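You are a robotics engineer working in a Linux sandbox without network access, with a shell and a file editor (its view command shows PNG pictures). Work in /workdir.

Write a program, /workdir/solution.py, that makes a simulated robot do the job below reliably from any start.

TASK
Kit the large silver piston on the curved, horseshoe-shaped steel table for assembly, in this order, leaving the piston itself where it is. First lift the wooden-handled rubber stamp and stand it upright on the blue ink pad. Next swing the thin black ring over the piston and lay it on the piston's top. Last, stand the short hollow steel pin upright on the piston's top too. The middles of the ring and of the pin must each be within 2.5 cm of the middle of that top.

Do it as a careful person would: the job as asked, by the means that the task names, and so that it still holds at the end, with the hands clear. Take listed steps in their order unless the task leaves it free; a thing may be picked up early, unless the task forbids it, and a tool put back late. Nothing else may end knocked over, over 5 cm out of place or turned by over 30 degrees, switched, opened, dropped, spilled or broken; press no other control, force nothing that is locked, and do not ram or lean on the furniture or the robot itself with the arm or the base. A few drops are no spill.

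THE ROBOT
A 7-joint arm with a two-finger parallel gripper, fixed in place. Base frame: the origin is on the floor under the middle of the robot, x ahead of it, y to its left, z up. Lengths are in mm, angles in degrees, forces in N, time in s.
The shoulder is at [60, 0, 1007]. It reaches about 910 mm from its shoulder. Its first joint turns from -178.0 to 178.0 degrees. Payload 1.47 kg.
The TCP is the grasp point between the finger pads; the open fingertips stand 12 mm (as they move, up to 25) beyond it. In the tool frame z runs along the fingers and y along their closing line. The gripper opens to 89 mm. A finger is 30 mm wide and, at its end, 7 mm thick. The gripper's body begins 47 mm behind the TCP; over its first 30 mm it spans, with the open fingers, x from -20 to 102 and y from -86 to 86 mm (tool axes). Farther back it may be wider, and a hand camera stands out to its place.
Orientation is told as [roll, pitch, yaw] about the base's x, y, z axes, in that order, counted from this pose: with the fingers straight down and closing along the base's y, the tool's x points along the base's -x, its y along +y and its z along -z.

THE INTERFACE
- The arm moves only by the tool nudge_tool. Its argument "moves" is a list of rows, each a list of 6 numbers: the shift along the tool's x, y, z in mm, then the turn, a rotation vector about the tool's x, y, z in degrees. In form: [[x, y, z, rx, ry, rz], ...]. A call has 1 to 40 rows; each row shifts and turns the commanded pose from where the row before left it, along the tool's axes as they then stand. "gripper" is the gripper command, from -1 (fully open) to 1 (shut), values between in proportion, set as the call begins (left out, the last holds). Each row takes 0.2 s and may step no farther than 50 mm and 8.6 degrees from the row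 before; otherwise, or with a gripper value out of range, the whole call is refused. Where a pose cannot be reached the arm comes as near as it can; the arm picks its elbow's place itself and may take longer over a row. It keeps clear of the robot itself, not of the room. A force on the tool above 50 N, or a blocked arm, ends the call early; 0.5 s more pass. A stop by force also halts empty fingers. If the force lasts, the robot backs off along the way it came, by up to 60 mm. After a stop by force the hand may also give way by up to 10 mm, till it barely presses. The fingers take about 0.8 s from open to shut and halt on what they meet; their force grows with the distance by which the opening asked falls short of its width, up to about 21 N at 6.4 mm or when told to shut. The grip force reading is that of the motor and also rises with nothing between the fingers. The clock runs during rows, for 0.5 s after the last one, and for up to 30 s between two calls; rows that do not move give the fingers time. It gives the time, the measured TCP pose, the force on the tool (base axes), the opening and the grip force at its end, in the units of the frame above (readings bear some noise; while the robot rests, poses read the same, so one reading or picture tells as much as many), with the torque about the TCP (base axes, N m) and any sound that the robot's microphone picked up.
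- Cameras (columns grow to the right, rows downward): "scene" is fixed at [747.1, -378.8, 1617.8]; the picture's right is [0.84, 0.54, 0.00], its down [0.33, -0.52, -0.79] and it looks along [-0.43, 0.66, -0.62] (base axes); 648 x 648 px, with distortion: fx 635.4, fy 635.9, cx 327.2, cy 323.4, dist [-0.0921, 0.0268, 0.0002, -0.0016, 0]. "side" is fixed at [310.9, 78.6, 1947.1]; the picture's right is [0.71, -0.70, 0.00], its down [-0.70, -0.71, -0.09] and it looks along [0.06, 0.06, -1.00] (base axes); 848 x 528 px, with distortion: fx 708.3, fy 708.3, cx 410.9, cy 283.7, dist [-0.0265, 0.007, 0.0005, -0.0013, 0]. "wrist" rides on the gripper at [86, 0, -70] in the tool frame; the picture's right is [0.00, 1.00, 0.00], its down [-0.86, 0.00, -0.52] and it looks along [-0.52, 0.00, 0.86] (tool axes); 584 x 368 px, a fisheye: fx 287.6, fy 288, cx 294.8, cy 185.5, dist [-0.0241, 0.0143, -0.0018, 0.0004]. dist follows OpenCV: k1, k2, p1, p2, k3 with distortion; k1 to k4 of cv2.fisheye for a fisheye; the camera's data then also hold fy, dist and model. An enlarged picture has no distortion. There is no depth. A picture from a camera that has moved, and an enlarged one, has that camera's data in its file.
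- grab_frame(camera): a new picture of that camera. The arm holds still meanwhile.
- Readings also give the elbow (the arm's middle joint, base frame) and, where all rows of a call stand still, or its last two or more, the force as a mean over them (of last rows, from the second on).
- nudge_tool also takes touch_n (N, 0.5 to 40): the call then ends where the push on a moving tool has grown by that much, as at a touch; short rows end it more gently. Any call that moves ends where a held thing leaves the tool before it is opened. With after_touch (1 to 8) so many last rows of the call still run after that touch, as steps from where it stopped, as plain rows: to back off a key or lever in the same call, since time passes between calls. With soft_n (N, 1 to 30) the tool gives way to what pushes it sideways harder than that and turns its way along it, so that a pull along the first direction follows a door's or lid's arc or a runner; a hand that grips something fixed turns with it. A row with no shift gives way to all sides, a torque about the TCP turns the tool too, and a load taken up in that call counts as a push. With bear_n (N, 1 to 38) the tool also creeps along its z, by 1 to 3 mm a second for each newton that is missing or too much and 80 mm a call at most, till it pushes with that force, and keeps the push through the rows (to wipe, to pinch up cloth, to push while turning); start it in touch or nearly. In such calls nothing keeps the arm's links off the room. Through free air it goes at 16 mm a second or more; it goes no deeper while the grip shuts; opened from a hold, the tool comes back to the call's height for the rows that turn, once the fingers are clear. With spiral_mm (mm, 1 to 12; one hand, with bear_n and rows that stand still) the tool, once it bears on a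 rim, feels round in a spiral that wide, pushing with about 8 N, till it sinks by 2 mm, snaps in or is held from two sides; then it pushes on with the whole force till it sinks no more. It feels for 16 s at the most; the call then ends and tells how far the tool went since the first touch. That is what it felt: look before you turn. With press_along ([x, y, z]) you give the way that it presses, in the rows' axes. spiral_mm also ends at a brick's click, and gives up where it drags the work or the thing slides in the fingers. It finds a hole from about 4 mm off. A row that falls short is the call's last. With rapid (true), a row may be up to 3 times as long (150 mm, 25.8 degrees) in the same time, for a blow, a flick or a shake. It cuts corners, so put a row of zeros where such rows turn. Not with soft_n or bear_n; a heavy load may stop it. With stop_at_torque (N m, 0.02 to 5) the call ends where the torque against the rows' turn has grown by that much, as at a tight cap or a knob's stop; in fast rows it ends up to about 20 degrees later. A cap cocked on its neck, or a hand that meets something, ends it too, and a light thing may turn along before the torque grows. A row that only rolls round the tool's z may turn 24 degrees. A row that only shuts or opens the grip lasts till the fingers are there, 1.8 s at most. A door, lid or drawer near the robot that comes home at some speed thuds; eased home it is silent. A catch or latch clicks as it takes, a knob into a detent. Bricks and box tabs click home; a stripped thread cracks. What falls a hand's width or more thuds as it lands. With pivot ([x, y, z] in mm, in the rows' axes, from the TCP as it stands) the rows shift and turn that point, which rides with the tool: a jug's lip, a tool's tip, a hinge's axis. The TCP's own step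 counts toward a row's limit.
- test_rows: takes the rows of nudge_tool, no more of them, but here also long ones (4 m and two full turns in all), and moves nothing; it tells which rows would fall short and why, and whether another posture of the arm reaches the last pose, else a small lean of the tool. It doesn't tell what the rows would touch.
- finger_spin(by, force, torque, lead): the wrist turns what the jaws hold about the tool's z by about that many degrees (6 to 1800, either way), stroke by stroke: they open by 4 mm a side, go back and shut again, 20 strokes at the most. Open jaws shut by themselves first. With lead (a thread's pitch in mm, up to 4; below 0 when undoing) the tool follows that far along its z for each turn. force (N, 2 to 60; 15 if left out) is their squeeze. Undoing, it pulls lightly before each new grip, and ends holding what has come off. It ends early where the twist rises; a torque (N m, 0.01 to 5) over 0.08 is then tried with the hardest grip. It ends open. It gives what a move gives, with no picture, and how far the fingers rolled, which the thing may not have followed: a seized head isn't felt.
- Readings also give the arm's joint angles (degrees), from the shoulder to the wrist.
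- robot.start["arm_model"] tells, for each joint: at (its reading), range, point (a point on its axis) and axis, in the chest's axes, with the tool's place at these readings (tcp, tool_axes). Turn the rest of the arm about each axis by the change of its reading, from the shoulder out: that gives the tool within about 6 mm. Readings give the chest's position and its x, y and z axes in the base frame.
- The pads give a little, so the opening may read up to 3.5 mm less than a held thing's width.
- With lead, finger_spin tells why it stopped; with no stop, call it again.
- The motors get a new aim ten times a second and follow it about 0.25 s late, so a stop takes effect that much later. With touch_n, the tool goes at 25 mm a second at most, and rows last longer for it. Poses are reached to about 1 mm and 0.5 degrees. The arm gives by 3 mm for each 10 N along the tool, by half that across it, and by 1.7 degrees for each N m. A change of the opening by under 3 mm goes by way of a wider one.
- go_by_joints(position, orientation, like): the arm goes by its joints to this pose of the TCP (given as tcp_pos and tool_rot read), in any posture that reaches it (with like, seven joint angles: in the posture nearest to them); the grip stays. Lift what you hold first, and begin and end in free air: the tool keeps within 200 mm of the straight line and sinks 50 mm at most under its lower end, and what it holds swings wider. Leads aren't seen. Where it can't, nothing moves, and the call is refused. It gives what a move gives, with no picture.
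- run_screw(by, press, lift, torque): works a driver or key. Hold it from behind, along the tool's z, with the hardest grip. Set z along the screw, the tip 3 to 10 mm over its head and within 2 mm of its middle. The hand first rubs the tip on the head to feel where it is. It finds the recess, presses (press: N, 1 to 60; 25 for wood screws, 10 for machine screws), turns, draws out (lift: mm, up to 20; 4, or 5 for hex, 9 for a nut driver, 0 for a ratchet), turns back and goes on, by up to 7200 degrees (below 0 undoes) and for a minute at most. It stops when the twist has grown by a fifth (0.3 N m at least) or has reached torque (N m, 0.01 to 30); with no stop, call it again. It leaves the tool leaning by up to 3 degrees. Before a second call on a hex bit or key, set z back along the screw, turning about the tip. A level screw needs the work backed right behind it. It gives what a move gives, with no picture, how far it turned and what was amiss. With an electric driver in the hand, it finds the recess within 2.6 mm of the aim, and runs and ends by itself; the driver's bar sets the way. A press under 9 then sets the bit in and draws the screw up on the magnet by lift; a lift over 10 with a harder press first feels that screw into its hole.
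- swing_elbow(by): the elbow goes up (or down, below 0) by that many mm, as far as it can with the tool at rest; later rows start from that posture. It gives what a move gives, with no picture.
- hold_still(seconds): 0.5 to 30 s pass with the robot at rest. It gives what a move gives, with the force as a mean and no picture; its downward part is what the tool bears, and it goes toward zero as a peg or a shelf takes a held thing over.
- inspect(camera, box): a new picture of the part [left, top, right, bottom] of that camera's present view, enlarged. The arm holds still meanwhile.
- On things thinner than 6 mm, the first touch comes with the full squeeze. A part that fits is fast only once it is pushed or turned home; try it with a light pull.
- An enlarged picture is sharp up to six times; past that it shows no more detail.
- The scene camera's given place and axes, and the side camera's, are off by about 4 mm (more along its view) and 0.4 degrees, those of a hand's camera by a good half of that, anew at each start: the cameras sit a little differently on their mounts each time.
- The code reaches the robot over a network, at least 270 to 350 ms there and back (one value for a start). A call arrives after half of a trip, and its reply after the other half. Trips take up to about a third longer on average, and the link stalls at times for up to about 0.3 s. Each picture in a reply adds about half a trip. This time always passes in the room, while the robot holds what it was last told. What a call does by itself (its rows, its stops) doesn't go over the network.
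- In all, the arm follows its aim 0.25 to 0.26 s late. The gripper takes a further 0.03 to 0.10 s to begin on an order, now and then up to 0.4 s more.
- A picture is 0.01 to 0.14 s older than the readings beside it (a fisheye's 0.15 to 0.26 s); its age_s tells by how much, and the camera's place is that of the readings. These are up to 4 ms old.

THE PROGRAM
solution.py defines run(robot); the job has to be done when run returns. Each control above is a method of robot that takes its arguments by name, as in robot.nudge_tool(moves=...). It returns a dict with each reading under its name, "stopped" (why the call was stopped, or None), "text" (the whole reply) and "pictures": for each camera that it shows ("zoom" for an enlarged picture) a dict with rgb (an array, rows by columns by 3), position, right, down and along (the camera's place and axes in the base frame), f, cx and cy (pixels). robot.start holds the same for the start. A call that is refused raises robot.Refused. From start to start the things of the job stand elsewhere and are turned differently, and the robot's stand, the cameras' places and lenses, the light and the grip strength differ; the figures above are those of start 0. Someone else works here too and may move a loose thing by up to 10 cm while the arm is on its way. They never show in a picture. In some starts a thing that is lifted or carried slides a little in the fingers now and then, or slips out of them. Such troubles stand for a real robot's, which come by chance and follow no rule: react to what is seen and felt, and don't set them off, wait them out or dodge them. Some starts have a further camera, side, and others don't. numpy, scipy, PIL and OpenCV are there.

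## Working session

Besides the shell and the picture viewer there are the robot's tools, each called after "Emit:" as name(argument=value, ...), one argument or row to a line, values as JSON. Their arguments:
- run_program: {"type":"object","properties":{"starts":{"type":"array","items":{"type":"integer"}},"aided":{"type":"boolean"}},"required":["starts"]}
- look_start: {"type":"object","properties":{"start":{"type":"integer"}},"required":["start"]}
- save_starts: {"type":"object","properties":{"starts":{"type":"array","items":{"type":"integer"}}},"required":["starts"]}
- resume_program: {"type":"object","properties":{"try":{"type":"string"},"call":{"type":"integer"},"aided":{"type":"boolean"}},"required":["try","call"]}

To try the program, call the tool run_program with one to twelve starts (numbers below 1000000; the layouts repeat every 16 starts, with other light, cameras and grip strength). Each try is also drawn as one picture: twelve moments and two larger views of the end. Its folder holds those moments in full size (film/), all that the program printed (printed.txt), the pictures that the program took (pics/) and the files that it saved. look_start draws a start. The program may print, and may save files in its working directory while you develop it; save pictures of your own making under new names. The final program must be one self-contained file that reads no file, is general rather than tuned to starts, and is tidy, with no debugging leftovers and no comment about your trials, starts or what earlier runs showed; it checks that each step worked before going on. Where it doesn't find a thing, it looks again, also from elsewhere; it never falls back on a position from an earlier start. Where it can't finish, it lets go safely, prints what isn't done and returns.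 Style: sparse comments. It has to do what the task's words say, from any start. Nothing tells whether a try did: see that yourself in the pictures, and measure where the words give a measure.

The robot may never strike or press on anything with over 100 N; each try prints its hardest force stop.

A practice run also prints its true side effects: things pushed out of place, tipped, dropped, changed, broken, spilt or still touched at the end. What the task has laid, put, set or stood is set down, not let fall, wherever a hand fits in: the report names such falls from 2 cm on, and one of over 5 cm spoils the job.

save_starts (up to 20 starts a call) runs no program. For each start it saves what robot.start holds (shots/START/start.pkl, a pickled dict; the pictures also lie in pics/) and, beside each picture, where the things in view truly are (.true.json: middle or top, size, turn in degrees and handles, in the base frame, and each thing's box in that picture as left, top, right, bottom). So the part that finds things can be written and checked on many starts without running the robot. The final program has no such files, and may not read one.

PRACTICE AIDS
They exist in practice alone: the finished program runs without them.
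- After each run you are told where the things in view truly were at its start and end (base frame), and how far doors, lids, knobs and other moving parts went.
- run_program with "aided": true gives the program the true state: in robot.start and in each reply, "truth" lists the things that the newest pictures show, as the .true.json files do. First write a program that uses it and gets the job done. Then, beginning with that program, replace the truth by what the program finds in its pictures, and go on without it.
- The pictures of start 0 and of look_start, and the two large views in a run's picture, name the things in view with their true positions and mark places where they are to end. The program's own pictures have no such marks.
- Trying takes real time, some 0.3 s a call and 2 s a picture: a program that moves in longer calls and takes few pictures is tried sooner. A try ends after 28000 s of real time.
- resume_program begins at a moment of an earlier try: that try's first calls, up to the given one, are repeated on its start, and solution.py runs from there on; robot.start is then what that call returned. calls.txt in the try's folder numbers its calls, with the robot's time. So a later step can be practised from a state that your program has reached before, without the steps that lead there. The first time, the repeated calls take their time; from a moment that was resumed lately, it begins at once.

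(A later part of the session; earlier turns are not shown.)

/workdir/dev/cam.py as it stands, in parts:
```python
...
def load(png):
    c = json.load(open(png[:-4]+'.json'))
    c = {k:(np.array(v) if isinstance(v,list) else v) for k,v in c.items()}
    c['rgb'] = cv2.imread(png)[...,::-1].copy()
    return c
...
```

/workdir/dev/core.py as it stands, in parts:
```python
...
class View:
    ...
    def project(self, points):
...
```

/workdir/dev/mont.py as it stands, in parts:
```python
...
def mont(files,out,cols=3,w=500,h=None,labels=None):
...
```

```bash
        for _ in range(9):
            try:
                thing = self.find(kind)
                # In the recess the ring is too low to be gripped again.
                if self.in_place(thing, name) and (kind in self.set_down or kind == 'ring'):
                    return
                self.pick(thing)
                if thing.rest == 'up':
                    self.put_on(name)
                else:
                    self.stand_on_table()
            except Setback:
                self.setbacks += 1
                self.let_go()
        raise Stuck(f'the {kind} could not be put on the {name}')

    def work(self):
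        self.find_piston()
        for kind in ('ring', 'pin', 'pad'):
            self.find(kind)
        self.things['bolt'] = best(self.search(self.views, 'bolt', self.things['piston'].xy, 400))
        for kind, name in STEPS:
            self.transfer(kind, name)
            self.done.append(kind)

    def withdraw(self):
        self.let_go()
        if self.table is not None:
            self.travel(self.aloft(self.arm.pose[:2], self.table + CRUISE + 20))


def run(robot):
    job = Job(robot)
    try:
        job.work()
    except (Stuck, Setback, robot.Refused) as trouble:
        left = ', '.join(f'the {kind} on the {name}' for kind, name in STEPS if kind not in job.done)
        print(f'Not done: {left} ({trouble}).')
    try:
        job.withdraw()
    except (Stuck, Setback, robot.Refused) as trouble:
        print(f'The hand could not be drawn clear ({trouble}).')
E
cat > dev/footer.py <<'E'


import sys as _sys, time as _time, traceback as _tb
def _show(x):
    if isinstance(x, Thing): return f'<{x.kind} {x.rest} {x.xy[0]:.1f},{x.xy[1]:.1f} z{x.floor:.1f} yaw{x.yaw:.0f} s{x.score:.2f}>'
    if isinstance(x, np.ndarray): return str(np.round(x, 1).tolist()) if x.size < 9 else f'arr{x.shape}'
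    if isinstance(x, (list, tuple)): return '[' + ', '.join(_show(y) for y in x[:3]) + (f' ..{len(x)}' if len(x) > 3 else '') + ']'
    if isinstance(x, View): return 'view'
    if isinstance(x, float): return f'{x:.1f}'
    return str(x)[:60]
_OUT = []; _D = [0]
def _trace(owner, name, pre=False):
    f = getattr(owner, name) if not isinstance(owner, dict) else owner[name]
    def g(*a, **k):
        args = ', '.join(_show(x) for x in a if not isinstance(x, (Job, Arm)))
        if pre: _OUT.append(' ' * _D[0] + f'> {name}({args})')
        _D[0] += 1; t = _time.process_time()
        try:
            r = f(*a, **k)
        except Exception as e:
            _OUT.append(' ' * _D[0] + f'!! {name}({args}) {e!r}'[:300]); raise
        finally:
            _D[0] -= 1
        if not pre or r is not None: _OUT.append(' ' * _D[0] + f'{name}({args}) = {_show(r)} {_time.process_time() - t:.1f}s')
        return r
    if isinstance(owner, dict): owner[name] = g
    else: setattr(owner, name, g)
for _n in ('find', 'find_piston', 'pick', 'put_on', 'stand_on_table', 'let_go', 'travel', 'lower', 'drag'):
    if hasattr(Job, _n): _trace(Job, _n, True)
for _n in ('search', 'choose', 'confirm'): _trace(Job, _n)
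for _n in ('refine', 'black_all_round'): _trace(globals(), _n)
class _Spy:
    def __init__(s, robot): s.r = robot; s.start = robot.start; s.Refused = robot.Refused; s.n = 0; s.T = {}; s.tcp = np.zeros(3)
    def __getattr__(s, name):
        def call(**k):
            r = getattr(s.r, name)(**k); s.n += 1
            m = f'#{s.n} {name} ' + ' '.join(f'{a}={len(b) if a == "moves" else _show(b)}' for a, b in k.items() if a not in ('like', 'orientation'))
            if 'tcp_pos' in r:
                s.tcp = np.array(r['tcp_pos'])
                m += f" t{r['t']} {r['tcp_pos']} {r['tool_rot']} F{r['force'][2]} w{r['grip_width']}/{r['finger_force']} j{np.round(r['joint angles']).astype(int).tolist()}"
                m += ''.join(' | ' + l[:70] for l in r['text'].split('\n') if any(w in l for w in ('stopped', 'heard', 'reach', 'leant')))
            _OUT.append(' ' * _D[0] + m)
            for t in r.get('truth', []):
                o = s.T.get(t['name'])
                if 'tilt' in t and 'small' not in t['name'] and (not o or np.abs(np.subtract(o['centre'], t['centre'])).max() > 1.1 or abs(o['tilt'] - t['tilt']) > 1):
                    _OUT.append(f"          TRUE {t['name']} {t['centre']} yaw {t['yaw']} tilt {t['tilt']} rel {_show(t['centre'] - s.tcp)}"); s.T[t['name']] = t
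            return r
        return call
_run = run
def run(robot):
    try:
        (globals().get('_custom') or _run)(_Spy(robot))
    except Exception:
        _OUT.append(_tb.format_exc()); print(_tb.format_exc()[-600:])
    open('out.txt', 'w').write('\n'.join(_OUT) + '\n')
    print('cpu', round(_time.process_time()), [l.strip()[:90] for l in _OUT if '!!' in l and ('pick(' in l or 'put_on(' in l or 'stand_on' in l or 'find' in l)])
E
cat > dev/t3.py <<'E'
import sys,time,pickle,json,glob; sys.path.insert(0,'dev')
from core import *
class R: pass
for s in range(int(sys.argv[1]),int(sys.argv[2])):
    r=R(); r.start=pickle.load(open(f'shots/{s}/start.pkl','rb'))
    j=Job(r)
    if len(sys.argv)>3: j.views=j.views[:2]
    class Stop(Exception): pass
    def ov(xy,skip=None): raise Stop(xy)
    j.overlook=ov; t=time.process_time()
    try: j.find_piston()
    except Stop as e: print(s,np.round(e.args[0]),round(j.table),round(time.process_time()-t,1), np.round(j.arm.posture(j.aloft(e.args[0],1230))), np.round(j.aloft(e.args[0],1230)))
E
export OMP_NUM_THREADS=1; (python3 dev/t3.py 0 18 > view/a.txt & python3 dev/t3.py 0 36 noside > view/b.txt; wait); cat view/a.txt; cut -c1-26 view/b.txt | paste - - - -
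```

```text
0 [612.  96.] 949 5.8 [10. 17.  0. 55.  0. 96.  0.] [ 612.   96. 1230.   10.   12.]
1 [608. 104.] 949 6.1 [11. 16.  0. 56. -0. 96. -0.] [ 608.  104. 1230.   11.   12.]
2 [668. 104.] 935 5.5 [10. 22.  0. 51.  0. 87. -0.] [ 668.  104. 1230.   10.   20.]
3 [664. 100.] 944 6.1 [ 9. 24.  0. 47.  0. 91.  0.] [ 664.  100. 1230.    9.   18.]
4 [656. 104.] 949 6.7 [10. 21.  0. 51. -0. 90. -0.] [ 656.  104. 1230.   10.   18.]
5 [660. 100.] 948 6.7 [ 9. 22.  0. 49. -0. 91. -0.] [ 660.  100. 1230.    9.   18.]
6 [616. 100.] 949 6.5 [10. 18.  0. 52.  0. 97. -0.] [ 616.  100. 1230.   10.   12.]
7 [616. 100.] 940 7.3 [10. 18.  0. 52.  0. 97.  0.] [ 616.  100. 1230.   10.   12.]
8 [660.  96.] 944 6.7 [ 9. 22.  0. 49.  0. 91.  0.] [ 660.   96. 1230.    9.   18.]
9 [660. 100.] 945 7.0 [ 9. 22.  0. 49. -0. 91. -0.] [ 660.  100. 1230.    9.   18.]
10 [672. 104.] 932 6.2 [10. 23.  0. 49. -0. 88.  0.] [ 672.  104. 1230.   10.   20.]
11 [608. 104.] 952 6.9 [11. 16.  0. 56.  0. 96.  0.] [ 608.  104. 1230.   11.   12.]
12 [660. 104.] 940 6.5 [10. 23.  0. 49. -0. 91.  0.] [ 660.  104. 1230.   10.   18.]
13 [664. 108.] 948 7.1 [10. 21.  0. 53. -0. 87.  0.] [ 664.  108. 1230.   10.   20.]
14 [ 104. -612.] 951 6.6 [-86.  21.   0.  53.   0.  87.  -0.] [ 104. -612. 1230.  -86.   20.]
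15 [616. 100.] 949 6.2 [10. 18.  0. 52.  0. 97.  0.] [ 616.  100. 1230.   10.   12.]
16 [608. 104.] 954 6.5 [11. 16.  0. 56. -0. 96.  0.] [ 608.  104. 1230.   11.   12.]
17 [608. 100.] 952 6.3 [10. 16.  0. 56. -0. 96.  0.] [ 608.  100. 1230.   10.   12.]
0 [612.  92.] 949 3.8 [ 9.	1 [604. 104.] 949 4.3 [11.	2 [628. 100.] 960 3.5 [10.	3 [660. 100.] 944 3.8 [ 9.
4 [656. 104.] 949 4.2 [10.	5 [660. 100.] 948 4.0 [ 9.	6 [616.  96.] 949 3.7 [10.	7 [604. 100.] 940 4.6 [10.
8 [660.  96.] 944 4.3 [ 9.	9 [660. 100.] 945 4.2 [ 9.	10 [672.  92.] 932 4.3 [ 9	11 [600. 100.] 952 4.7 [10
12 [660. 104.] 940 4.1 [10	13 [656. 108.] 948 5.0 [10	14 [ 104. -612.] 951 4.5 [	15 [608. 100.] 949 4.3 [10
16 [604. 104.] 954 4.3 [11	17 [608. 100.] 952 4.8 [10	18 [672.  92.] 949 4.3 [ 9	19 [664.  96.] 955 4.1 [ 9
20 [660. 100.] 950 4.4 [ 9	21 [664. 108.] 924 3.2 [10	22 [608.  96.] 949 4.5 [10	23 [604. 100.] 949 4.6 [10
24 [668.  96.] 936 4.2 [ 9	25 [664. 100.] 938 4.1 [ 9	26 [652. 100.] 951 4.0 [10	27 [612.  96.] 950 4.1 [10
28 [656. 100.] 953 4.7 [10	29 [656.  72.] 926 4.1 [ 7	30 [ 108. -608.] 957 4.1 [	31 [608. 100.] 945 3.6 [10
32 [608.  96.] 949 4.1 [10	33 [608.  96.] 940 4.4 [10	34 [668. 108.] 949 3.8 [10	35 [652.  92.] 946 3.8 [ 9
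```

```bash
cd /workdir; cat dev/core.py dev/footer.py > solution.py; python3 -c "import ast;ast.parse(open('solution.py').read())"
```

```text
(no output)
```

Emit:
run_program(
  starts=[0,1],
  aided=true,
)

```text
start 0: the program ran to its end; ended at 168 s after 80 calls; force stops 0; side effects: none; picture: runs/012_start0/film.png
truly, at the start (base frame, mm): rubber stamp middle [615.0, 105.0, 1103.0], turned 0.0 degrees; ink pad middle [266.0, 219.0, 951.0], turned 29.0 degrees; piston ring middle [447.0, 122.0, 947.0], turned -75.0 degrees; large piston middle [615.0, 105.0, 1007.0], turned 25.0 degrees; piston pin middle [121.0, 239.0, 975.0], turned -107.0 degrees
truly, at the end (base frame, mm): rubber stamp middle [266.0, 221.0, 993.0], turned 36.0 degrees; ink pad middle [266.0, 219.0, 951.0], turned 29.0 degrees; piston ring middle [615.0, 104.0, 1071.0], turned -112.0 degrees; large piston middle [615.0, 105.0, 1007.0], turned 25.0 degrees; piston pin middle [615.0, 103.0, 1097.0], turned -132.0 degrees
cpu 28 ["!! pick(<pin up 121.3,238.2 z940.9 yaw0 s0.87>) Setback('stopped in row 5: the arm was blo"]

start 1: the program ran to its end; ended at 165 s after 74 calls; force stops 0; side effects: none; picture: runs/012_start1/film.png
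truly, at the start (base frame, mm): rubber stamp middle [615.0, 105.0, 1103.0], turned 0.0 degrees; ink pad middle [94.0, 329.0, 951.0], turned 62.0 degrees; piston ring middle [393.0, 108.0, 947.0], turned 43.0 degrees; large piston middle [615.0, 105.0, 1007.0], turned 25.0 degrees; piston pin middle [207.0, 218.0, 975.0], turned -175.0 degrees; small piston middle [450.0, -310.0, 932.0], turned -10.0 degrees; small piston middle [565.0, -315.0, 932.0], turned -3.0 degrees; parts scale middle [250.0, -380.0, 909.0], turned 0.0 degrees; gauge plunger middle [-10.0, -340.0, 1122.0], slid to -0.0 (shut 0.0, open 28.0)
truly, at the end (base frame, mm): rubber stamp middle [95.0, 329.0, 993.0], turned 63.0 degrees; ink pad middle [94.0, 329.0, 951.0], turned 62.0 degrees; piston ring middle [614.0, 103.0, 1071.0], turned 35.0 degrees; large piston middle [615.0, 105.0, 1007.0], turned 25.0 degrees; piston pin middle [612.0, 102.0, 1097.0], turned -167.0 degrees
truly, parts that move: gauge plunger slides from 0 (shut) to 28 (open) mm: -0 at the start, -0 to -0 on the way, -0 at the end
cpu 29 []
```

```bash
cd /workdir; cut -c1-230 runs/012_start0/out.txt | grep -v '^ *refine' 
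```

```text
> find_piston()
 #1 go_by_joints position=[612.1, 95.9, 1233.9] t9.7 [612.2, 95.7, 1233.3] [0.0, 11.9, -170.4] F-0.2 w88.8/0.1 j[11, 18, -1, 52, 0, 98, 0]
          TRUE rubber stamp [615.0, 105.0, 1103.0] yaw 0.0 tilt 0 rel [2.8, 9.3, -130.3]
          TRUE ink pad [266.0, 219.0, 951.0] yaw 29.0 tilt 0 rel [-346.2, 123.3, -282.3]
          TRUE piston ring [447.0, 122.0, 947.0] yaw -75.0 tilt 0 rel [-165.2, 26.3, -286.3]
          TRUE large piston [615.0, 105.0, 1007.0] yaw 25.0 tilt 0 rel [2.8, 9.3, -226.3]
          TRUE piston pin [121.0, 239.0, 975.0] yaw -107.0 tilt 0 rel [-491.2, 143.3, -258.3]
 #2 grab_frame camera=wrist
 #3 inspect camera=wrist box=[161, 35, 412 ..4]
> find(ring)
 search([view, view, view ..4], ring, [613.9, 104.0], 700) = [<ring up 443.9,120.0 z940.9 yaw0 s1.26>, <ring up 611.9,100.0 z1063.9 yaw0 s0.71>, <ring up 271.9,228.0 z940.9 yaw0 s0.47> ..17] 1.1s
 #4 go_by_joints position=[443.9, 120.0, 1225.9] t14.8 [443.0, 120.3, 1225.8] [0.1, 12.2, -162.6] F-0.1 w88.8/0.0 j[14, -18, 2, 96, 1, 90, -1]
 #5 grab_frame camera=wrist
  #6 inspect camera=wrist box=[224, 72, 365 ..4]
 confirm(view, <ring up 443.9,120.0 z940.9 yaw0 s1.26>) = <ring up 446.3,121.2 z940.9 yaw0 s0.87> 0.1s
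find(ring) = <ring up 446.3,121.2 z940.9 yaw0 s0.87> 1.2s
> find(pin)
 search([view, view, view ..5], pin, [613.9, 104.0], 700) = [<pin up 115.9,240.0 z940.9 yaw0 s0.88>, <pin up 119.9,356.0 z940.9 yaw0 s0.31>, <pin up 281.9,34.0 z940.9 yaw0 s0.26> ..55] 3.3s
 #7 go_by_joints position=[115.9, 240.0, 1225.9] t21.3 [115.3, 239.4, 1225.8] [0.0, 12.2, -103.1] F0.8 w88.8/0.0 j[74, -45, 1, 113, 1, 100, -1]
 #8 grab_frame camera=wrist
  #9 inspect camera=wrist box=[236, 93, 354 ..4]
 confirm(view, <pin up 115.9,240.0 z940.9 yaw0 s0.88>) = <pin up 121.3,238.8 z940.9 yaw0 s0.86> 0.0s
find(pin) = <pin up 121.3,238.8 z940.9 yaw0 s0.86> 3.4s
> find(pad)
 search([view, view, view ..6], pad, [613.9, 104.0], 700) = [<pad up 265.9,216.0 z940.9 yaw30 s1.80>, <pad up 265.9,222.0 z940.9 yaw30 s1.58>, <pad up 251.9,214.0 z940.9 yaw30 s1.11> ..17] 12.1s
 #10 go_by_joints position=[265.9, 216.0, 1225.9] t36.1 [266.9, 215.4, 1226.3] [0.0, 12.1, -133.7] F0.3 w88.8/0.1 j[45, -36, 1, 109, 1, 95, -1]
 #11 grab_frame camera=wrist
  #12 inspect camera=wrist box=[210, 58, 380 ..4]
 confirm(view, <pad up 265.9,216.0 z940.9 yaw30 s1.80>) = <pad up 265.9,218.4 z940.9 yaw30 s0.96> 0.1s
find(pad) = <pad up 265.9,218.4 z940.9 yaw30 s0.96> 12.3s
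search([view, view, view ..7], bolt, [613.9, 104.0], 400) = [<bolt up 485.9,200.0 z940.9 yaw0 s1.28>, <bolt up 491.9,200.0 z940.9 yaw0 s0.81>, <bolt up 565.9,280.0 z940.9 yaw0 s0.30> ..6] 1.0s
> find(stamp)
 #13 go_by_joints position=[613.9, 104.0, 1225.9] t41.2 [613.5, 105.1, 1227.1] [0.2, 12.1, -169.2] F0.4 w88.8/0.1 j[11, 17, 0, 55, 0, 96, 0]
 #14 grab_frame camera=wrist
  #15 inspect camera=wrist box=[181, 73, 410 ..4]
 confirm(view, <stamp up 613.9,104.0 z1063.9 yaw0 s0.89>) = <stamp up 613.9,104.6 z1063.9 yaw0 s0.89> 0.1s
find(stamp) = <stamp up 613.9,104.6 z1063.9 yaw0 s0.89> 0.2s
> pick(<stamp up 613.9,104.6 z1063.9 yaw0 s0.89>)
 #16 nudge_tool moves=4 gripper=-0.3 t45.2 [614.0, 103.8, 1225.9] [0.2, 12.0, -169.2] F0.2 w57.9/0.0 j[11, 17, 0, 55, 0, 96, 0]
 choose([[[613.9, 104.6, 1117.9, -129.3, 12.0], 0], [[613.9, 104.6, 1117.9, -119.3, 12.0], 0], [[613.9, 104.6, 1117.9, -109.3, 12.0], 0] ..29], 58, 1063.9, stamp) = [613.9, 104.6, 1117.9, 10.7, 12.0] 0.1s
 > travel([613.9, 104.6, 1175.9, 10.7, 12.0])
  #17 nudge_tool moves=4 t46.9 [613.6, 105.4, 1176.0] [-0.3, 11.8, -169.3] F0.9 w57.9/0.1 j[10, 11, 0, 72, 0, 85, 0]
 #18 grab_frame camera=wrist
 choose([[[613.9, 104.6, 1117.9, -129.3, 12.0], 70.0], [[613.9, 104.6, 1117.9, -119.3, 12.0], 65.0], [[613.9, 104.6, 1117.9, -109.3, 12.0], 60.0] ..29], 58, 1063.9, stamp) = [613.9, 104.6, 1117.9, 10.7, 12.0] 0.1s
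 #19 nudge_tool moves=1 t48.7 [614.2, 104.5, 1175.9] [0.2, 12.0, -169.7] F0.2 w57.9/0.1 j[11, 11, 0, 72, 0, 85, 0]
 #20 nudge_tool moves=9 touch_n=4 t51.3 [614.6, 104.5, 1131.4] [0.0, 12.3, -169.2] F-0.9 w57.9/0.0 j[10, 8, 0, 84, 0, 76, 0]
 #21 nudge_tool moves=4 touch_n=4 t53.0 [613.8, 103.9, 1117.8] [0.0, 12.3, -169.2] F0.4 w57.9/0.1 j[10, 7, 0, 87, 0, 73, 0]
 #22 nudge_tool moves=4 gripper=1.0 t55.0 [613.6, 103.9, 1118.1] [0.2, 11.9, -169.2] F0.4 w28.4/20.2 j[10, 8, 0, 86, 0, 74, 0]
 #23 nudge_tool moves=6 t57.1 [614.2, 104.5, 1146.7] [-0.3, 11.7, -169.3] F-0.2 w28.4/20.9 j[10, 9, 0, 80, 0, 80, 0]
          TRUE rubber stamp [615.0, 105.0, 1132.0] yaw 0.0 tilt 1 rel [0.8, 0.5, -14.7]
> put_on(pad)
 choose([[[265.9, 218.4, 1008.1, -93.3, 12.0], 42.6], [[265.9, 218.4, 1008.1, -83.3, 12.0], 48.6], [[265.9, 218.4, 1008.1, -73.3, 12.0], 54.6] ..29], 58, 953.9) = [265.9, 218.4, 1008.1, 46.7, 12.0] 0.1s
 > travel([265.9, 218.4, 1041.1, 46.7, 12.0])
  #24 nudge_tool moves=26 t63.2 [266.9, 218.7, 1040.2] [0.2, 12.2, -133.2] F-2.0 w28.4/21.1 j[29, -48, 12, 146, 11, 69, -11]
          TRUE rubber stamp [267.0, 220.0, 1025.0] yaw 36.0 tilt 1 rel [0.1, 1.3, -15.2]
 #25 grab_frame camera=wrist
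 > lower([265.9, 219.0, 1008.1, 46.7, 12.0], [265.9, 219.0], 953.9)
  #26 nudge_tool moves=1 t64.9 [265.5, 218.7, 1039.9] [0.2, 12.2, -133.2] F-0.6 w28.4/21.3 j[30, -48, 12, 146, 12, 69, -11]
  #27 nudge_tool moves=20 touch_n=2.5 t69.3 [266.2, 219.4, 1008.4] [-0.2, 12.0, -133.3] F0.4 w28.4/21.1 j[30, -48, 13, 151, 12, 64, -11] | stopped in row 18: the force on the tool changed by as much as was ask
          TRUE rubber stamp [267.0, 221.0, 993.0] yaw 36.0 tilt 1 rel [0.8, 1.6, -15.4]
  #28 nudge_tool moves=4 gripper=-0.3 t71.4 [266.3, 219.4, 1008.4] [-0.2, 12.0, -133.3] F-0.6 w58.0/0.0 j[30, -48, 13, 151, 12, 64, -11]
  #29 nudge_tool moves=5 t73.2 [265.3, 219.2, 1054.2] [-0.2, 12.0, -133.3] F0.5 w58.0/0.3 j[29, -48, 12, 143, 11, 72, -11]
> find(stamp)
 > travel([265.3, 219.2, 1225.9, 46.9, 12.0])
  #30 nudge_tool moves=8 t75.7 [265.9, 220.3, 1226.7] [0.3, 11.9, -133.2] F1.1 w58.0/0.0 j[28, -36, 10, 108, 8, 96, -9]
 #31 grab_frame camera=wrist
  #32 inspect camera=wrist box=[216, 75, 373 ..4]
 confirm(view, <stamp up 265.9,219.0 z953.9 yaw36 s1.00>) = <stamp up 265.9,220.2 z953.9 yaw36 s0.91> 0.1s
find(stamp) = <stamp up 265.9,220.2 z953.9 yaw36 s0.91> 0.2s
> find(ring)
 #33 go_by_joints position=[446.3, 123.0, 1225.9] t78.5 [446.4, 122.4, 1225.1] [0.0, 12.1, -162.3] F-0.3 w58.0/0.1 j[15, -18, 2, 95, 1, 90, -1]
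 #34 grab_frame camera=wrist
  #35 inspect camera=wrist box=[225, 72, 365 ..4]
 confirm(view, <ring up 446.3,123.0 z940.9 yaw0 s0.81>) = <ring up 446.9,121.2 z940.9 yaw0 s0.87> 0.0s
find(ring) = <ring up 446.9,121.2 z940.9 yaw0 s0.87> 0.1s
> pick(<ring up 446.9,121.2 z940.9 yaw0 s0.87>)
 #36 nudge_tool moves=4 gripper=-1.0 t81.7 [446.3, 123.1, 1226.2] [0.0, 12.0, -162.4] F0.3 w89.0/0.1 j[15, -18, 2, 95, 1, 90, -1]
 choose([[[446.9, 121.2, 952.9, -122.6, 0.0], 0], [[446.9, 121.2, 952.9, -112.6, 0.0], 0], [[446.9, 121.2, 952.9, -102.6, 0.0], 0] ..29], 88.9, 940.9, ring) = [446.9, 121.2, 952.9, 47.4, 0.0] 0.1s
 > travel([446.9, 121.2, 1052.9, 47.4, 0.0])
  #37 nudge_tool moves=8 t84.2 [446.3, 122.0, 1051.8] [0.1, 0.1, -132.5] F0.3 w89.0/0.1 j[19, -14, -1, 118, 0, 76, -30]
 #38 grab_frame camera=wrist
 choose([[[446.3, 120.6, 952.9, -122.7, 0.0], 85.0], [[446.3, 120.6, 952.9, -112.7, 0.0], 80.0], [[446.3, 120.6, 952.9, -102.7, 0.0], 75.0] ..29], 88.9, 940.9, ring) = [446.3, 120.6, 952.9, 47.3, 0.0] 0.1s
 #39 nudge_tool moves=1 t85.9 [446.2, 120.1, 1052.0] [0.1, 0.2, -132.5] F-0.4 w89.0/0.0 j[19, -15, -1, 118, 0, 76, -30]
 #40 nudge_tool moves=18 touch_n=4 t90.4 [446.4, 119.9, 968.4] [0.0, -0.3, -132.5] F0.1 w89.0/0.0 j[18, -12, -1, 129, 0, 63, -30]
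 #41 nudge_tool moves=14 touch_n=2.5 t92.7 [447.2, 119.0, 957.2] [0.0, -0.3, -133.0] F0.7 w89.0/0.0 j[18, -11, -1, 131, 0, 61, -30] | stopped in row 7: the force on the tool changed by as much as was aske
 #42 nudge_tool moves=4 gripper=-0.6 t94.7 [447.9, 119.5, 962.3] [0.0, 0.1, -133.0] F8.3 w75.5/10.2 j[18, -12, -1, 130, 0, 61, -30]
 #43 nudge_tool moves=4 t96.4 [444.9, 120.2, 975.8] [0.0, -0.1, -132.5] F-0.1 w75.5/9.7 j[18, -13, -1, 129, 0, 64, -30]
          TRUE piston ring [446.0, 122.0, 961.0] yaw -75.0 tilt 0 rel [1.1, 1.8, -14.8]
> put_on(piston)
 choose([[[613.9, 104.6, 1085.3, -129.3, 0.0], 17.7], [[614.6, 105.4, 1085.3, -129.3, 3.0], 47.7], [[615.3, 106.3, 1085.2, -129.3, 6.0], 77.7] ..174], 88.9, 1063.9) = [613.9, 104.6, 1085.3, 10.7, 0.0] 0.3s
 > travel([613.9, 104.6, 1108.3, 10.7, 0.0])
  #44 nudge_tool moves=19 t101.4 [614.0, 104.9, 1107.1] [0.0, -0.3, -169.3] F-0.1 w75.5/9.5 j[14, 20, -4, 68, 1, 92, -1]
          TRUE piston ring [615.0, 106.0, 1092.0] yaw -112.0 tilt 0 rel [1.0, 1.1, -15.1]
 #45 grab_frame camera=wrist
 > lower([613.3, 103.4, 1085.3, 10.7, 0.0], [613.3, 103.4], 1063.9)
  #46 nudge_tool moves=1 t103.0 [613.3, 103.4, 1107.6] [-0.2, 0.2, -169.2] F-0.5 w75.5/10.0 j[14, 19, -4, 69, 2, 92, -1]
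          TRUE piston ring [615.0, 104.0, 1092.0] yaw -112.0 tilt 0 rel [1.7, 0.6, -15.6]
  #47 nudge_tool moves=16 touch_n=2.5 t106.5 [614.1, 103.1, 1087.3] [0.2, 0.2, -169.2] F0.7 w75.5/9.4 j[14, 18, -4, 74, 1, 88, -1] | stopped in row 14: the force on the tool changed by as much as was ask
          TRUE piston ring [615.0, 104.0, 1072.0] yaw -112.0 tilt 0 rel [0.9, 0.9, -15.3]
  #48 nudge_tool moves=4 gripper=-1.0 t108.4 [612.7, 103.6, 1087.5] [0.2, 0.2, -169.2] F-0.2 w88.7/0.0 j[14, 18, -4, 74, 1, 88, -1]
          TRUE piston ring [615.0, 104.0, 1071.0] yaw -112.0 tilt 2 rel [2.3, 0.4, -16.5]
  #49 nudge_tool moves=5 t110.2 [613.7, 103.9, 1131.9] [-0.3, 0.1, -169.7] F-0.4 w88.7/0.1 j[13, 22, -4, 62, 2, 97, 0]
> find(ring)
 > travel([613.7, 103.9, 1225.9, 10.6, 12.0])
  #50 nudge_tool moves=6 t112.3 [613.3, 106.1, 1227.3] [0.2, 11.8, -169.3] F0.1 w88.7/0.2 j[14, 18, -4, 54, 1, 97, 0]
 #51 grab_frame camera=wrist
  #52 inspect camera=wrist box=[194, 64, 399 ..4]
  black_all_round(view, <ring up 615.1,102.2 z1063.9 yaw-37 s0.91>) = True 0.0s
 confirm(view, <ring up 613.3,103.4 z1063.9 yaw-37 s1.00>) = <ring up 615.1,102.2 z1063.9 yaw-37 s0.91> 0.0s
find(ring) = <ring up 615.1,102.2 z1063.9 yaw-37 s0.91> 0.1s
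> find(pin)
 #53 go_by_joints position=[120.7, 238.2, 1225.9] t115.9 [120.2, 237.9, 1225.1] [0.1, 11.8, -104.5] F0.3 w88.7/0.1 j[73, -45, 1, 113, 1, 100, -1]
 #54 grab_frame camera=wrist
  #55 inspect camera=wrist box=[235, 92, 354 ..4]
 confirm(view, <pin up 120.7,238.2 z940.9 yaw0 s0.83>) = <pin up 121.3,238.2 z940.9 yaw0 s0.87> 0.0s
find(pin) = <pin up 121.3,238.2 z940.9 yaw0 s0.87> 0.2s
> pick(<pin up 121.3,238.2 z940.9 yaw0 s0.87>)
 #56 nudge_tool moves=4 gripper=-0.2 t119.1 [120.7, 238.2, 1225.3] [0.0, 11.8, -104.1] F-0.4 w51.9/0.0 j[73, -45, 1, 113, 1, 100, -2]
 choose([[[121.3, 238.2, 990.9, -64.4, 12.0], 0], [[121.3, 238.2, 990.9, -54.4, 12.0], 0], [[121.3, 238.2, 990.9, -44.4, 12.0], 0] ..29], 52, 940.9, pin) = [121.3, 238.2, 990.9, 155.6, 12.0] 0.1s
 > travel([121.3, 238.2, 1052.9, 155.6, 12.0])
  #57 nudge_tool moves=12 t121.8 [123.7, 249.8, 1188.5] [-0.6, 11.0, -86.4] F-1.0 w51.9/0.0 j[79, -45, -4, 120, 1, 95, -17] | the upper arm leant on something, up to 44 N | stopped in row 5: the arm was blocked; the commanded pose
  !! travel([121.3, 238.2, 1052.9, 155.6, 12.0]) Setback('stopped in row 5: the arm was blocked; the commanded pose is now the measured one')
 !! pick(<pin up 121.3,238.2 z940.9 yaw0 s0.87>) Setback('stopped in row 5: the arm was blocked; the commanded pose is now the measured one')
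> let_go()
 #58 nudge_tool moves=4 gripper=-0.8 t123.9 [123.5, 249.7, 1188.7] [-0.6, 11.1, -86.4] F-1.0 w82.0/0.1 j[79, -45, -4, 120, 1, 95, -17]
> find(pin)
 > travel([123.5, 249.7, 1225.9, 75.8, 12.0])
  #59 nudge_tool moves=5 t125.8 [124.9, 249.1, 1226.2] [-0.2, 11.9, -104.2] F-0.1 w82.0/0.1 j[72, -43, 1, 112, 2, 99, -2]
 #60 grab_frame camera=wrist
  #61 inspect camera=wrist box=[236, 103, 353 ..4]
 confirm(view, <pin up 121.3,238.2 z940.9 yaw0 s0.87>) = <pin up 121.9,238.2 z940.9 yaw0 s0.89> 0.0s
find(pin) = <pin up 121.9,238.2 z940.9 yaw0 s0.89> 0.2s
> pick(<pin up 121.9,238.2 z940.9 yaw0 s0.89>)
 #62 nudge_tool moves=4 gripper=-0.2 t129.0 [124.9, 249.0, 1226.0] [-0.2, 11.9, -104.1] F-0.1 w51.9/0.1 j[72, -43, 1, 112, 2, 99, -2]
 choose([[[121.9, 238.2, 990.9, -64.5, 12.0], 0], [[121.9, 238.2, 990.9, -54.5, 12.0], 0], [[121.9, 238.2, 990.9, -44.5, 12.0], 0] ..29], 52, 940.9, pin) = [121.9, 238.2, 990.9, -4.5, 12.0] 0.1s
 > travel([121.9, 238.2, 1052.9, -4.5, 12.0])
  #63 nudge_tool moves=13 t132.6 [122.4, 239.0, 1053.0] [0.3, 12.2, 175.3] F0.5 w51.9/0.0 j[46, -55, 26, 142, 10, 86, 66]
 #64 grab_frame camera=wrist
 choose([[[120.1, 238.8, 990.9, -64.1, 12.0], 29.8], [[120.1, 238.8, 990.9, -54.1, 12.0], 24.8], [[120.1, 238.8, 990.9, -44.1, 12.0], 19.8] ..29], 52, 940.9, pin) = [120.1, 238.8, 990.9, -4.1, 12.0] 0.1s
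 #65 nudge_tool moves=1 t134.2 [120.0, 238.9, 1053.1] [-0.2, 11.9, 175.8] F0.2 w51.9/0.1 j[46, -55, 26, 142, 10, 86, 66]
 #66 nudge_tool moves=10 touch_n=4 t137.1 [119.0, 238.5, 1005.1] [-0.2, 12.0, 175.8] F0.0 w51.9/0.1 j[48, -57, 28, 150, 12, 79, 67]
 #67 nudge_tool moves=4 touch_n=4 t138.7 [120.7, 238.2, 990.5] [-0.1, 11.9, 175.8] F0.8 w51.9/0.2 j[48, -57, 29, 152, 13, 77, 67]
 #68 nudge_tool moves=4 gripper=1.0 t140.8 [120.0, 238.6, 991.1] [0.1, 12.2, 175.8] F0.0 w21.5/21.1 j[48, -57, 29, 152, 13, 77, 67]
 #69 nudge_tool moves=6 t142.8 [120.2, 239.4, 1019.4] [0.1, 12.1, 176.4] F-0.8 w21.5/20.9 j[47, -56, 28, 148, 12, 81, 66]
          TRUE piston pin [121.0, 239.0, 1004.0] yaw -106.0 tilt 0 rel [0.8, -0.4, -15.4]
> put_on(piston)
 choose([[[614.5, 104.0, 1114.1, -129.4, 12.0], 12.6], [[614.5, 104.0, 1114.1, -119.4, 12.0], 11.6], [[614.5, 104.0, 1114.1, -109.4, 12.0], 10.6] ..29], 52, 1063.9) = [614.5, 104.0, 1114.1, -29.4, 12.0] 0.1s
 > travel([614.5, 104.0, 1147.1, -29.4, 12.0])
  #70 nudge_tool moves=36 t151.1 [613.7, 103.4, 1145.8] [0.1, 11.9, 150.5] F-0.5 w21.5/20.8 j[18, 12, -4, 76, -7, 84, 43]
          TRUE piston pin [614.0, 103.0, 1130.0] yaw -132.0 tilt 0 rel [0.3, -0.4, -15.8]
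 #71 grab_frame camera=wrist
 > lower([613.3, 104.6, 1114.1, -29.4, 12.0], [613.3, 104.6], 1063.9)
  #72 nudge_tool moves=1 t152.7 [613.5, 103.6, 1145.8] [0.1, 11.9, 150.5] F-0.8 w21.5/20.6 j[18, 12, -4, 76, -7, 84, 43]
  #73 nudge_tool moves=20 touch_n=2.5 t157.4 [614.3, 104.2, 1112.9] [-0.1, 11.9, 150.8] F0.5 w21.5/21.0 j[18, 10, -4, 83, -7, 78, 44] | stopped in row 19: the force on the tool changed by as much as was ask
          TRUE piston pin [615.0, 104.0, 1097.0] yaw -132.0 tilt 0 rel [0.7, -0.2, -15.9]
  #74 nudge_tool moves=4 gripper=-0.2 t159.4 [613.5, 103.4, 1112.9] [-0.1, 11.9, 150.8] F-0.2 w52.0/0.0 j[18, 10, -4, 83, -7, 78, 44]
          TRUE piston pin [615.0, 103.0, 1097.0] yaw -132.0 tilt 2 rel [1.5, -0.4, -15.9]
  #75 nudge_tool moves=5 t161.3 [613.7, 103.7, 1157.1] [-0.1, 11.9, 150.8] F0.3 w52.0/0.0 j[17, 12, -4, 73, -7, 86, 43]
> find(pin)
 > travel([613.7, 103.7, 1225.9, 10.6, 12.0])
  #76 nudge_tool moves=7 t163.5 [613.4, 103.8, 1227.8] [0.2, 12.3, -169.3] F0.6 w52.0/0.0 j[11, 17, -1, 55, 0, 96, 0]
 #77 grab_frame camera=wrist
  #78 inspect camera=wrist box=[200, 96, 386 ..4]
 confirm(view, <pin up 613.3,104.6 z1063.9 yaw-25 s1.00>) = <pin up 613.9,101.0 z1063.9 yaw-25 s0.75> 0.0s
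find(pin) = <pin up 613.9,101.0 z1063.9 yaw-25 s0.75> 0.1s
> let_go()
 #79 nudge_tool moves=4 gripper=-0.8 t166.7 [613.5, 103.9, 1227.4] [0.2, 12.2, -169.4] F0.1 w82.0/0.2 j[11, 17, -1, 55, 0, 96, 0]
> travel([613.5, 103.9, 1245.9, 10.6, 14.0])
 #80 nudge_tool moves=3 t168.2 [613.7, 103.2, 1245.7] [0.1, 13.8, -169.4] F0.0 w82.0/0.0 j[11, 18, -1, 51, 0, 98, 0]
```

View /workdir/runs/012_start0/film.png

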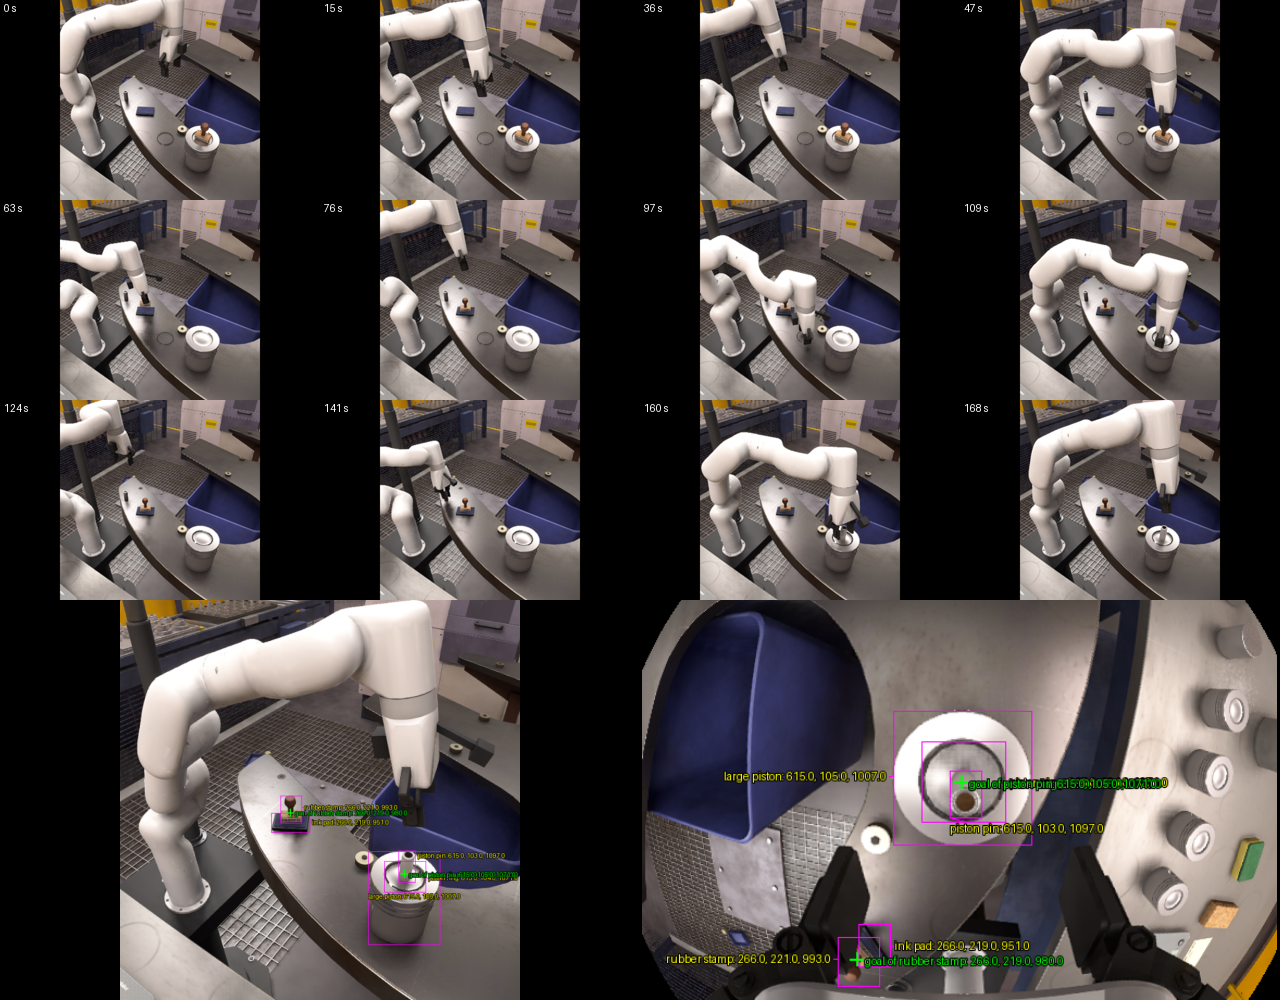

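```bash
cd /workdir; cat > dev/t4.py <<'E'
import sys,pickle,json,glob; sys.path.insert(0,'dev')
from core import *; from mont import mont
ims=[];labs=[]
for s,c in ((1,'scene'),(15,'scene'),(7,'scene'),(33,'scene'),(22,'side'),(11,'scene')):
    d=pickle.load(open(f'shots/{s}/start.pkl','rb')); v=View(d['pictures'][c]); im=cv2.resize(d['pictures'][c]['rgb'][...,::-1],None,fx=3,fy=3,interpolation=cv2.INTER_CUBIC)
    for p,col in (([-10,-340,1122],(0,0,255)),([-10,-340,900],(0,0,255)),([13,-241,1175],(0,255,0)),([13,-241,900],(0,255,0)),([60,0,1007],(255,0,0))):
        cv2.circle(im,tuple(int(x) for x in v.project(np.array(p,float))*3),5,col,-1)
    u=v.project(np.array([-10,-300,1100.]))*3
    ims.append(cv2.getRectSubPix(im,(800,800),(float(u[0]),float(u[1])))); labs.append(f'{s} {c}')
mont(ims,'view/t.png',3,540,540,labs)
E
python3 dev/t4.py; grep -h -B1 -A1 'leant' runs/005_start{1,11}/printed.txt | cut -c1-170 | head -20; grep -h '#' runs/012_start1/out.txt | grep -o 'j\[.*\]' | sort -t, -k2 -n | head -8
```

```text
       rubber stamp [615.0, 105.0, 1136.0] 0.0 1 rel [  0.2   0.2 -19.1]
26 over 41.1 [426.2, 183.9, 1160.8] [-0.2, 5.1, -165.2] Fz -0.4 w 28.0 28.2 j7 -50.2 ['the upper arm leant on something, up to 52 N', 'hardest press of base, trunk or arm
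       rubber stamp [427.0, 185.0, 1142.0] 20.0 1 rel [  0.8   1.1 -18.8]
       piston pin [228.0, 208.0, 956.0] -116.0 90 rel [-198.2   24.1 -204.8]
27 hover 42.4 [414.7, 186.4, 1162.4] [-0.8, 5.7, -163.8] Fz 0.0 w 28.0 28.4 j7 -52.4 ['the upper arm leant on something, up to 49 N', 'hardest press of base, trunk or arm
       rubber stamp [415.0, 187.0, 1143.0] 22.0 2 rel [  0.3   0.6 -19.4]
       piston pin [223.0, 211.0, 956.0] -115.0 90 rel [-191.7   24.6 -206.4]
29 go 44.2 [408.0, 186.9, 1164.0] [-1.3, 6.5, -163.4] Fz 0.5 w 28.4 28.4 j7 -53.3 ['the upper arm leant on something, up to 43 N', 'hardest press of base, trunk or arm so
       rubber stamp [409.0, 188.0, 1145.0] 22.0 3 rel [  1.    1.1 -19. ]
       piston pin [221.0, 213.0, 956.0] -114.0 90 rel [-187.    26.1 -208. ]
31 touch 46.6 [400.9, 187.4, 1166.7] [-0.3, 6.9, -163.5] Fz -0.9 w 28.4 27.9 j7 -54.2 ['the upper arm leant on something, up to 77 N', 'hardest press of base, trunk or ar
       rubber stamp [402.0, 188.0, 1147.0] 22.0 3 rel [  1.1   0.6 -19.7]
       piston pin [218.0, 215.0, 956.0] -114.0 90 rel [-182.9   27.6 -210.7]
32 grip 48.7 [400.7, 186.8, 1166.7] [-0.4, 7.1, -163.5] Fz 0.8 w 58.5 0.0 j7 -54.3 ['mean force: [-0.1, -0.19, -0.14]', 'the upper arm leant on something, up to 15 N', 'h
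       rubber stamp [459.0, 189.0, 960.0] -165.0 90 rel [  58.3    2.2 -206.7]
33 go 50.4 [401.0, 186.5, 1225.8] [0.1, 4.1, -163.5] Fz -0.6 w 58.5 0.1 j7 -49.2 ['the upper arm leant on something, up to 15 N', 'hardest press of base, trunk or arm so 
34 grip 52.5 [400.8, 186.7, 1225.8] [0.1, 4.2, -163.5] Fz -1.1 w 88.7 0.0 j7 -49.2 ['mean force: [0.09, -0.12, -0.01]', 'hardest press of base, trunk or arm so far: 76 N'
--
38 grip 56.7 [401.2, 187.1, 1275.7] [0.0, 3.9, -163.5] Fz 0.3 w 85.6 0.0 j7 -39.4 ['mean force: [0.05, -0.15, -0.24]', 'hardest press of base, trunk or arm so far: 76 N',
39 over 59.7 [393.2, 116.8, 1152.0] [-0.8, 0.9, -172.3] Fz -0.1 w 85.6 0.1 j7 -61.1 ['the upper arm leant on something, up to 28 N', 'hardest press of base, trunk or arm 
j[38, -54, 18, 152, 7, 72, 44]
j[38, -54, 19, 154, 7, 70, 44]
j[38, -54, 19, 154, 7, 70, 44]
j[38, -53, 17, 144, 5, 79, 43]
j[38, -53, 18, 149, 6, 75, 43]
j[38, -52, 17, 143, 6, 79, 43]
j[46, -46, 28, 140, 22, 71, -10]
j[46, -45, 28, 138, 21, 72, -10]
```

View /workdir/view/t.png

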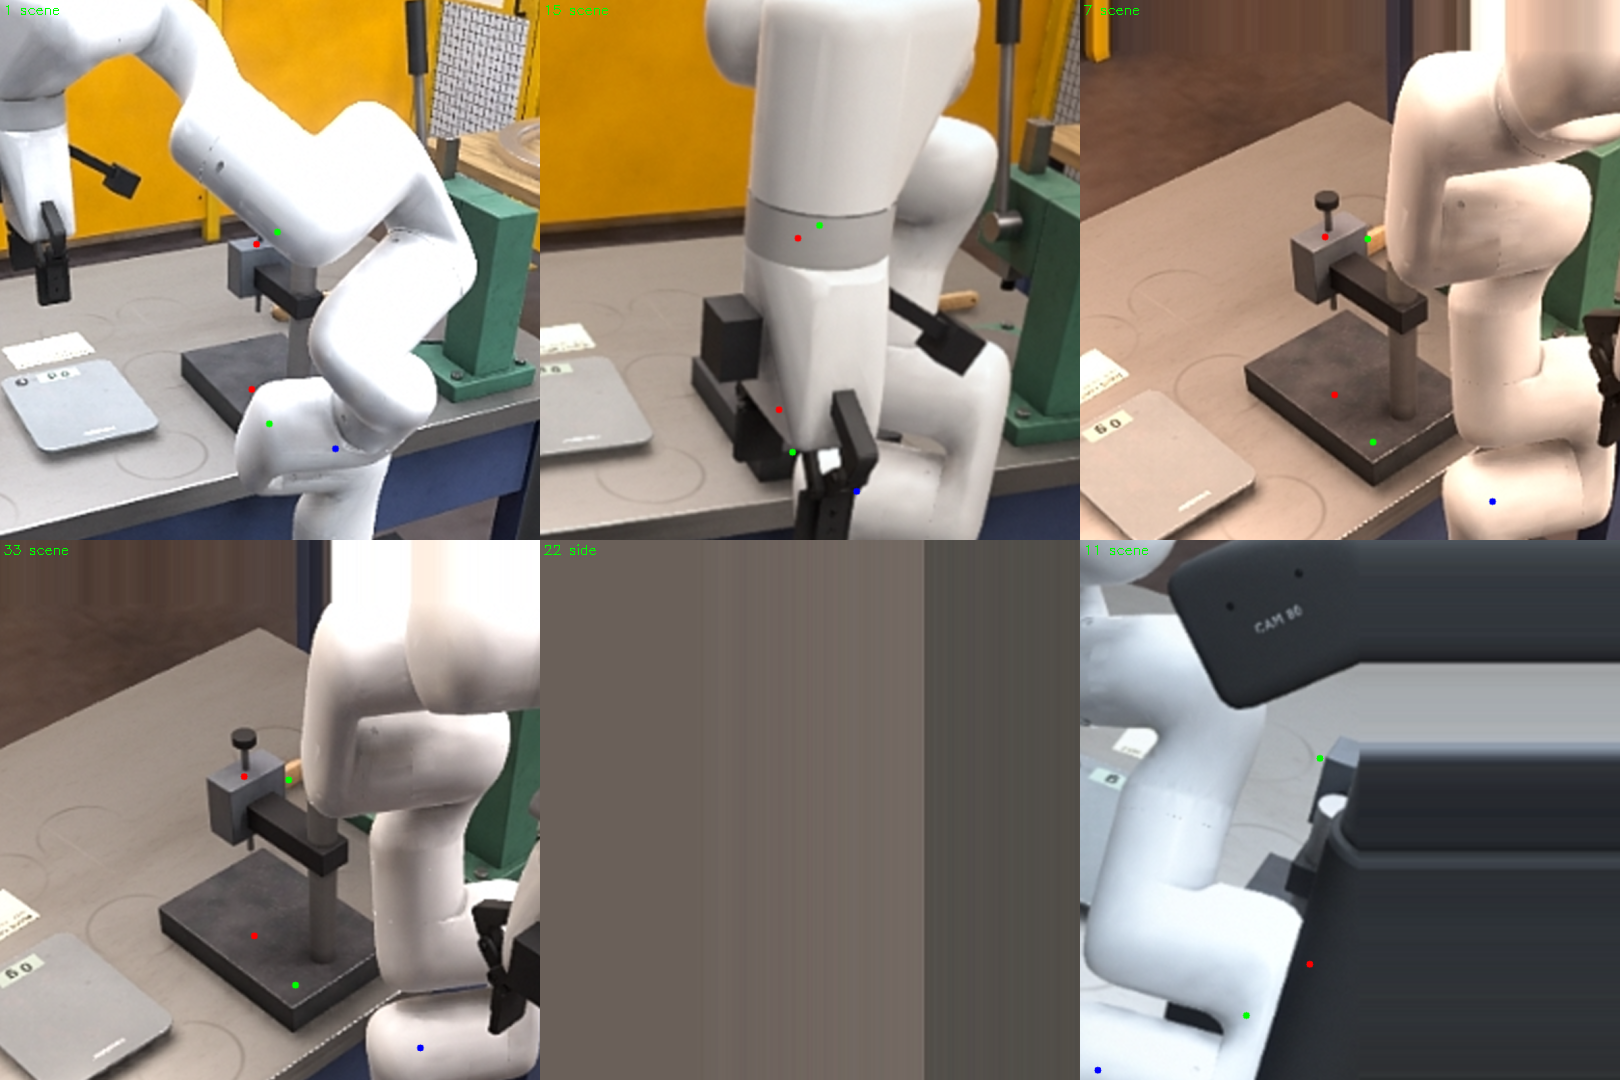

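```bash
cd /workdir; cat > dev/t4.py <<'E'
import sys,pickle,json,glob; sys.path.insert(0,'dev')
from core import *; from mont import mont
ims=[];labs=[]
for s,c in ((4,'scene'),(5,'scene'),(9,'scene'),(3,'scene'),(19,'scene'),(24,'scene'),(20,'scene'),(35,'scene')):
    d=pickle.load(open(f'shots/{s}/start.pkl','rb')); v=View(d['pictures'][c]); im=cv2.resize(d['pictures'][c]['rgb'][...,::-1],None,fx=3,fy=3,interpolation=cv2.INTER_CUBIC)
    X,Y=float(sys.argv[1]),float(sys.argv[2])
    for z in (900,1000,1100,1200,1300):
        cv2.circle(im,tuple(int(x) for x in v.project(np.array([X,Y,z],float))*3+1),4,(0,0,255),-1)
        cv2.circle(im,tuple(int(x) for x in v.project(np.array([float(sys.argv[3]),float(sys.argv[4]),z],float))*3+1),4,(255,0,255),-1)
    u=v.project(np.array([-50,-280,1100.]))*3
    ims.append(cv2.getRectSubPix(im,(700,700),(float(u[0]),float(u[1])))); labs.append(f'{s} {c}')
mont(ims,'view/t.png',4,450,450,labs)
E
python3 dev/t4.py 10 -230 -200 -250
```

```text
(no output)
```

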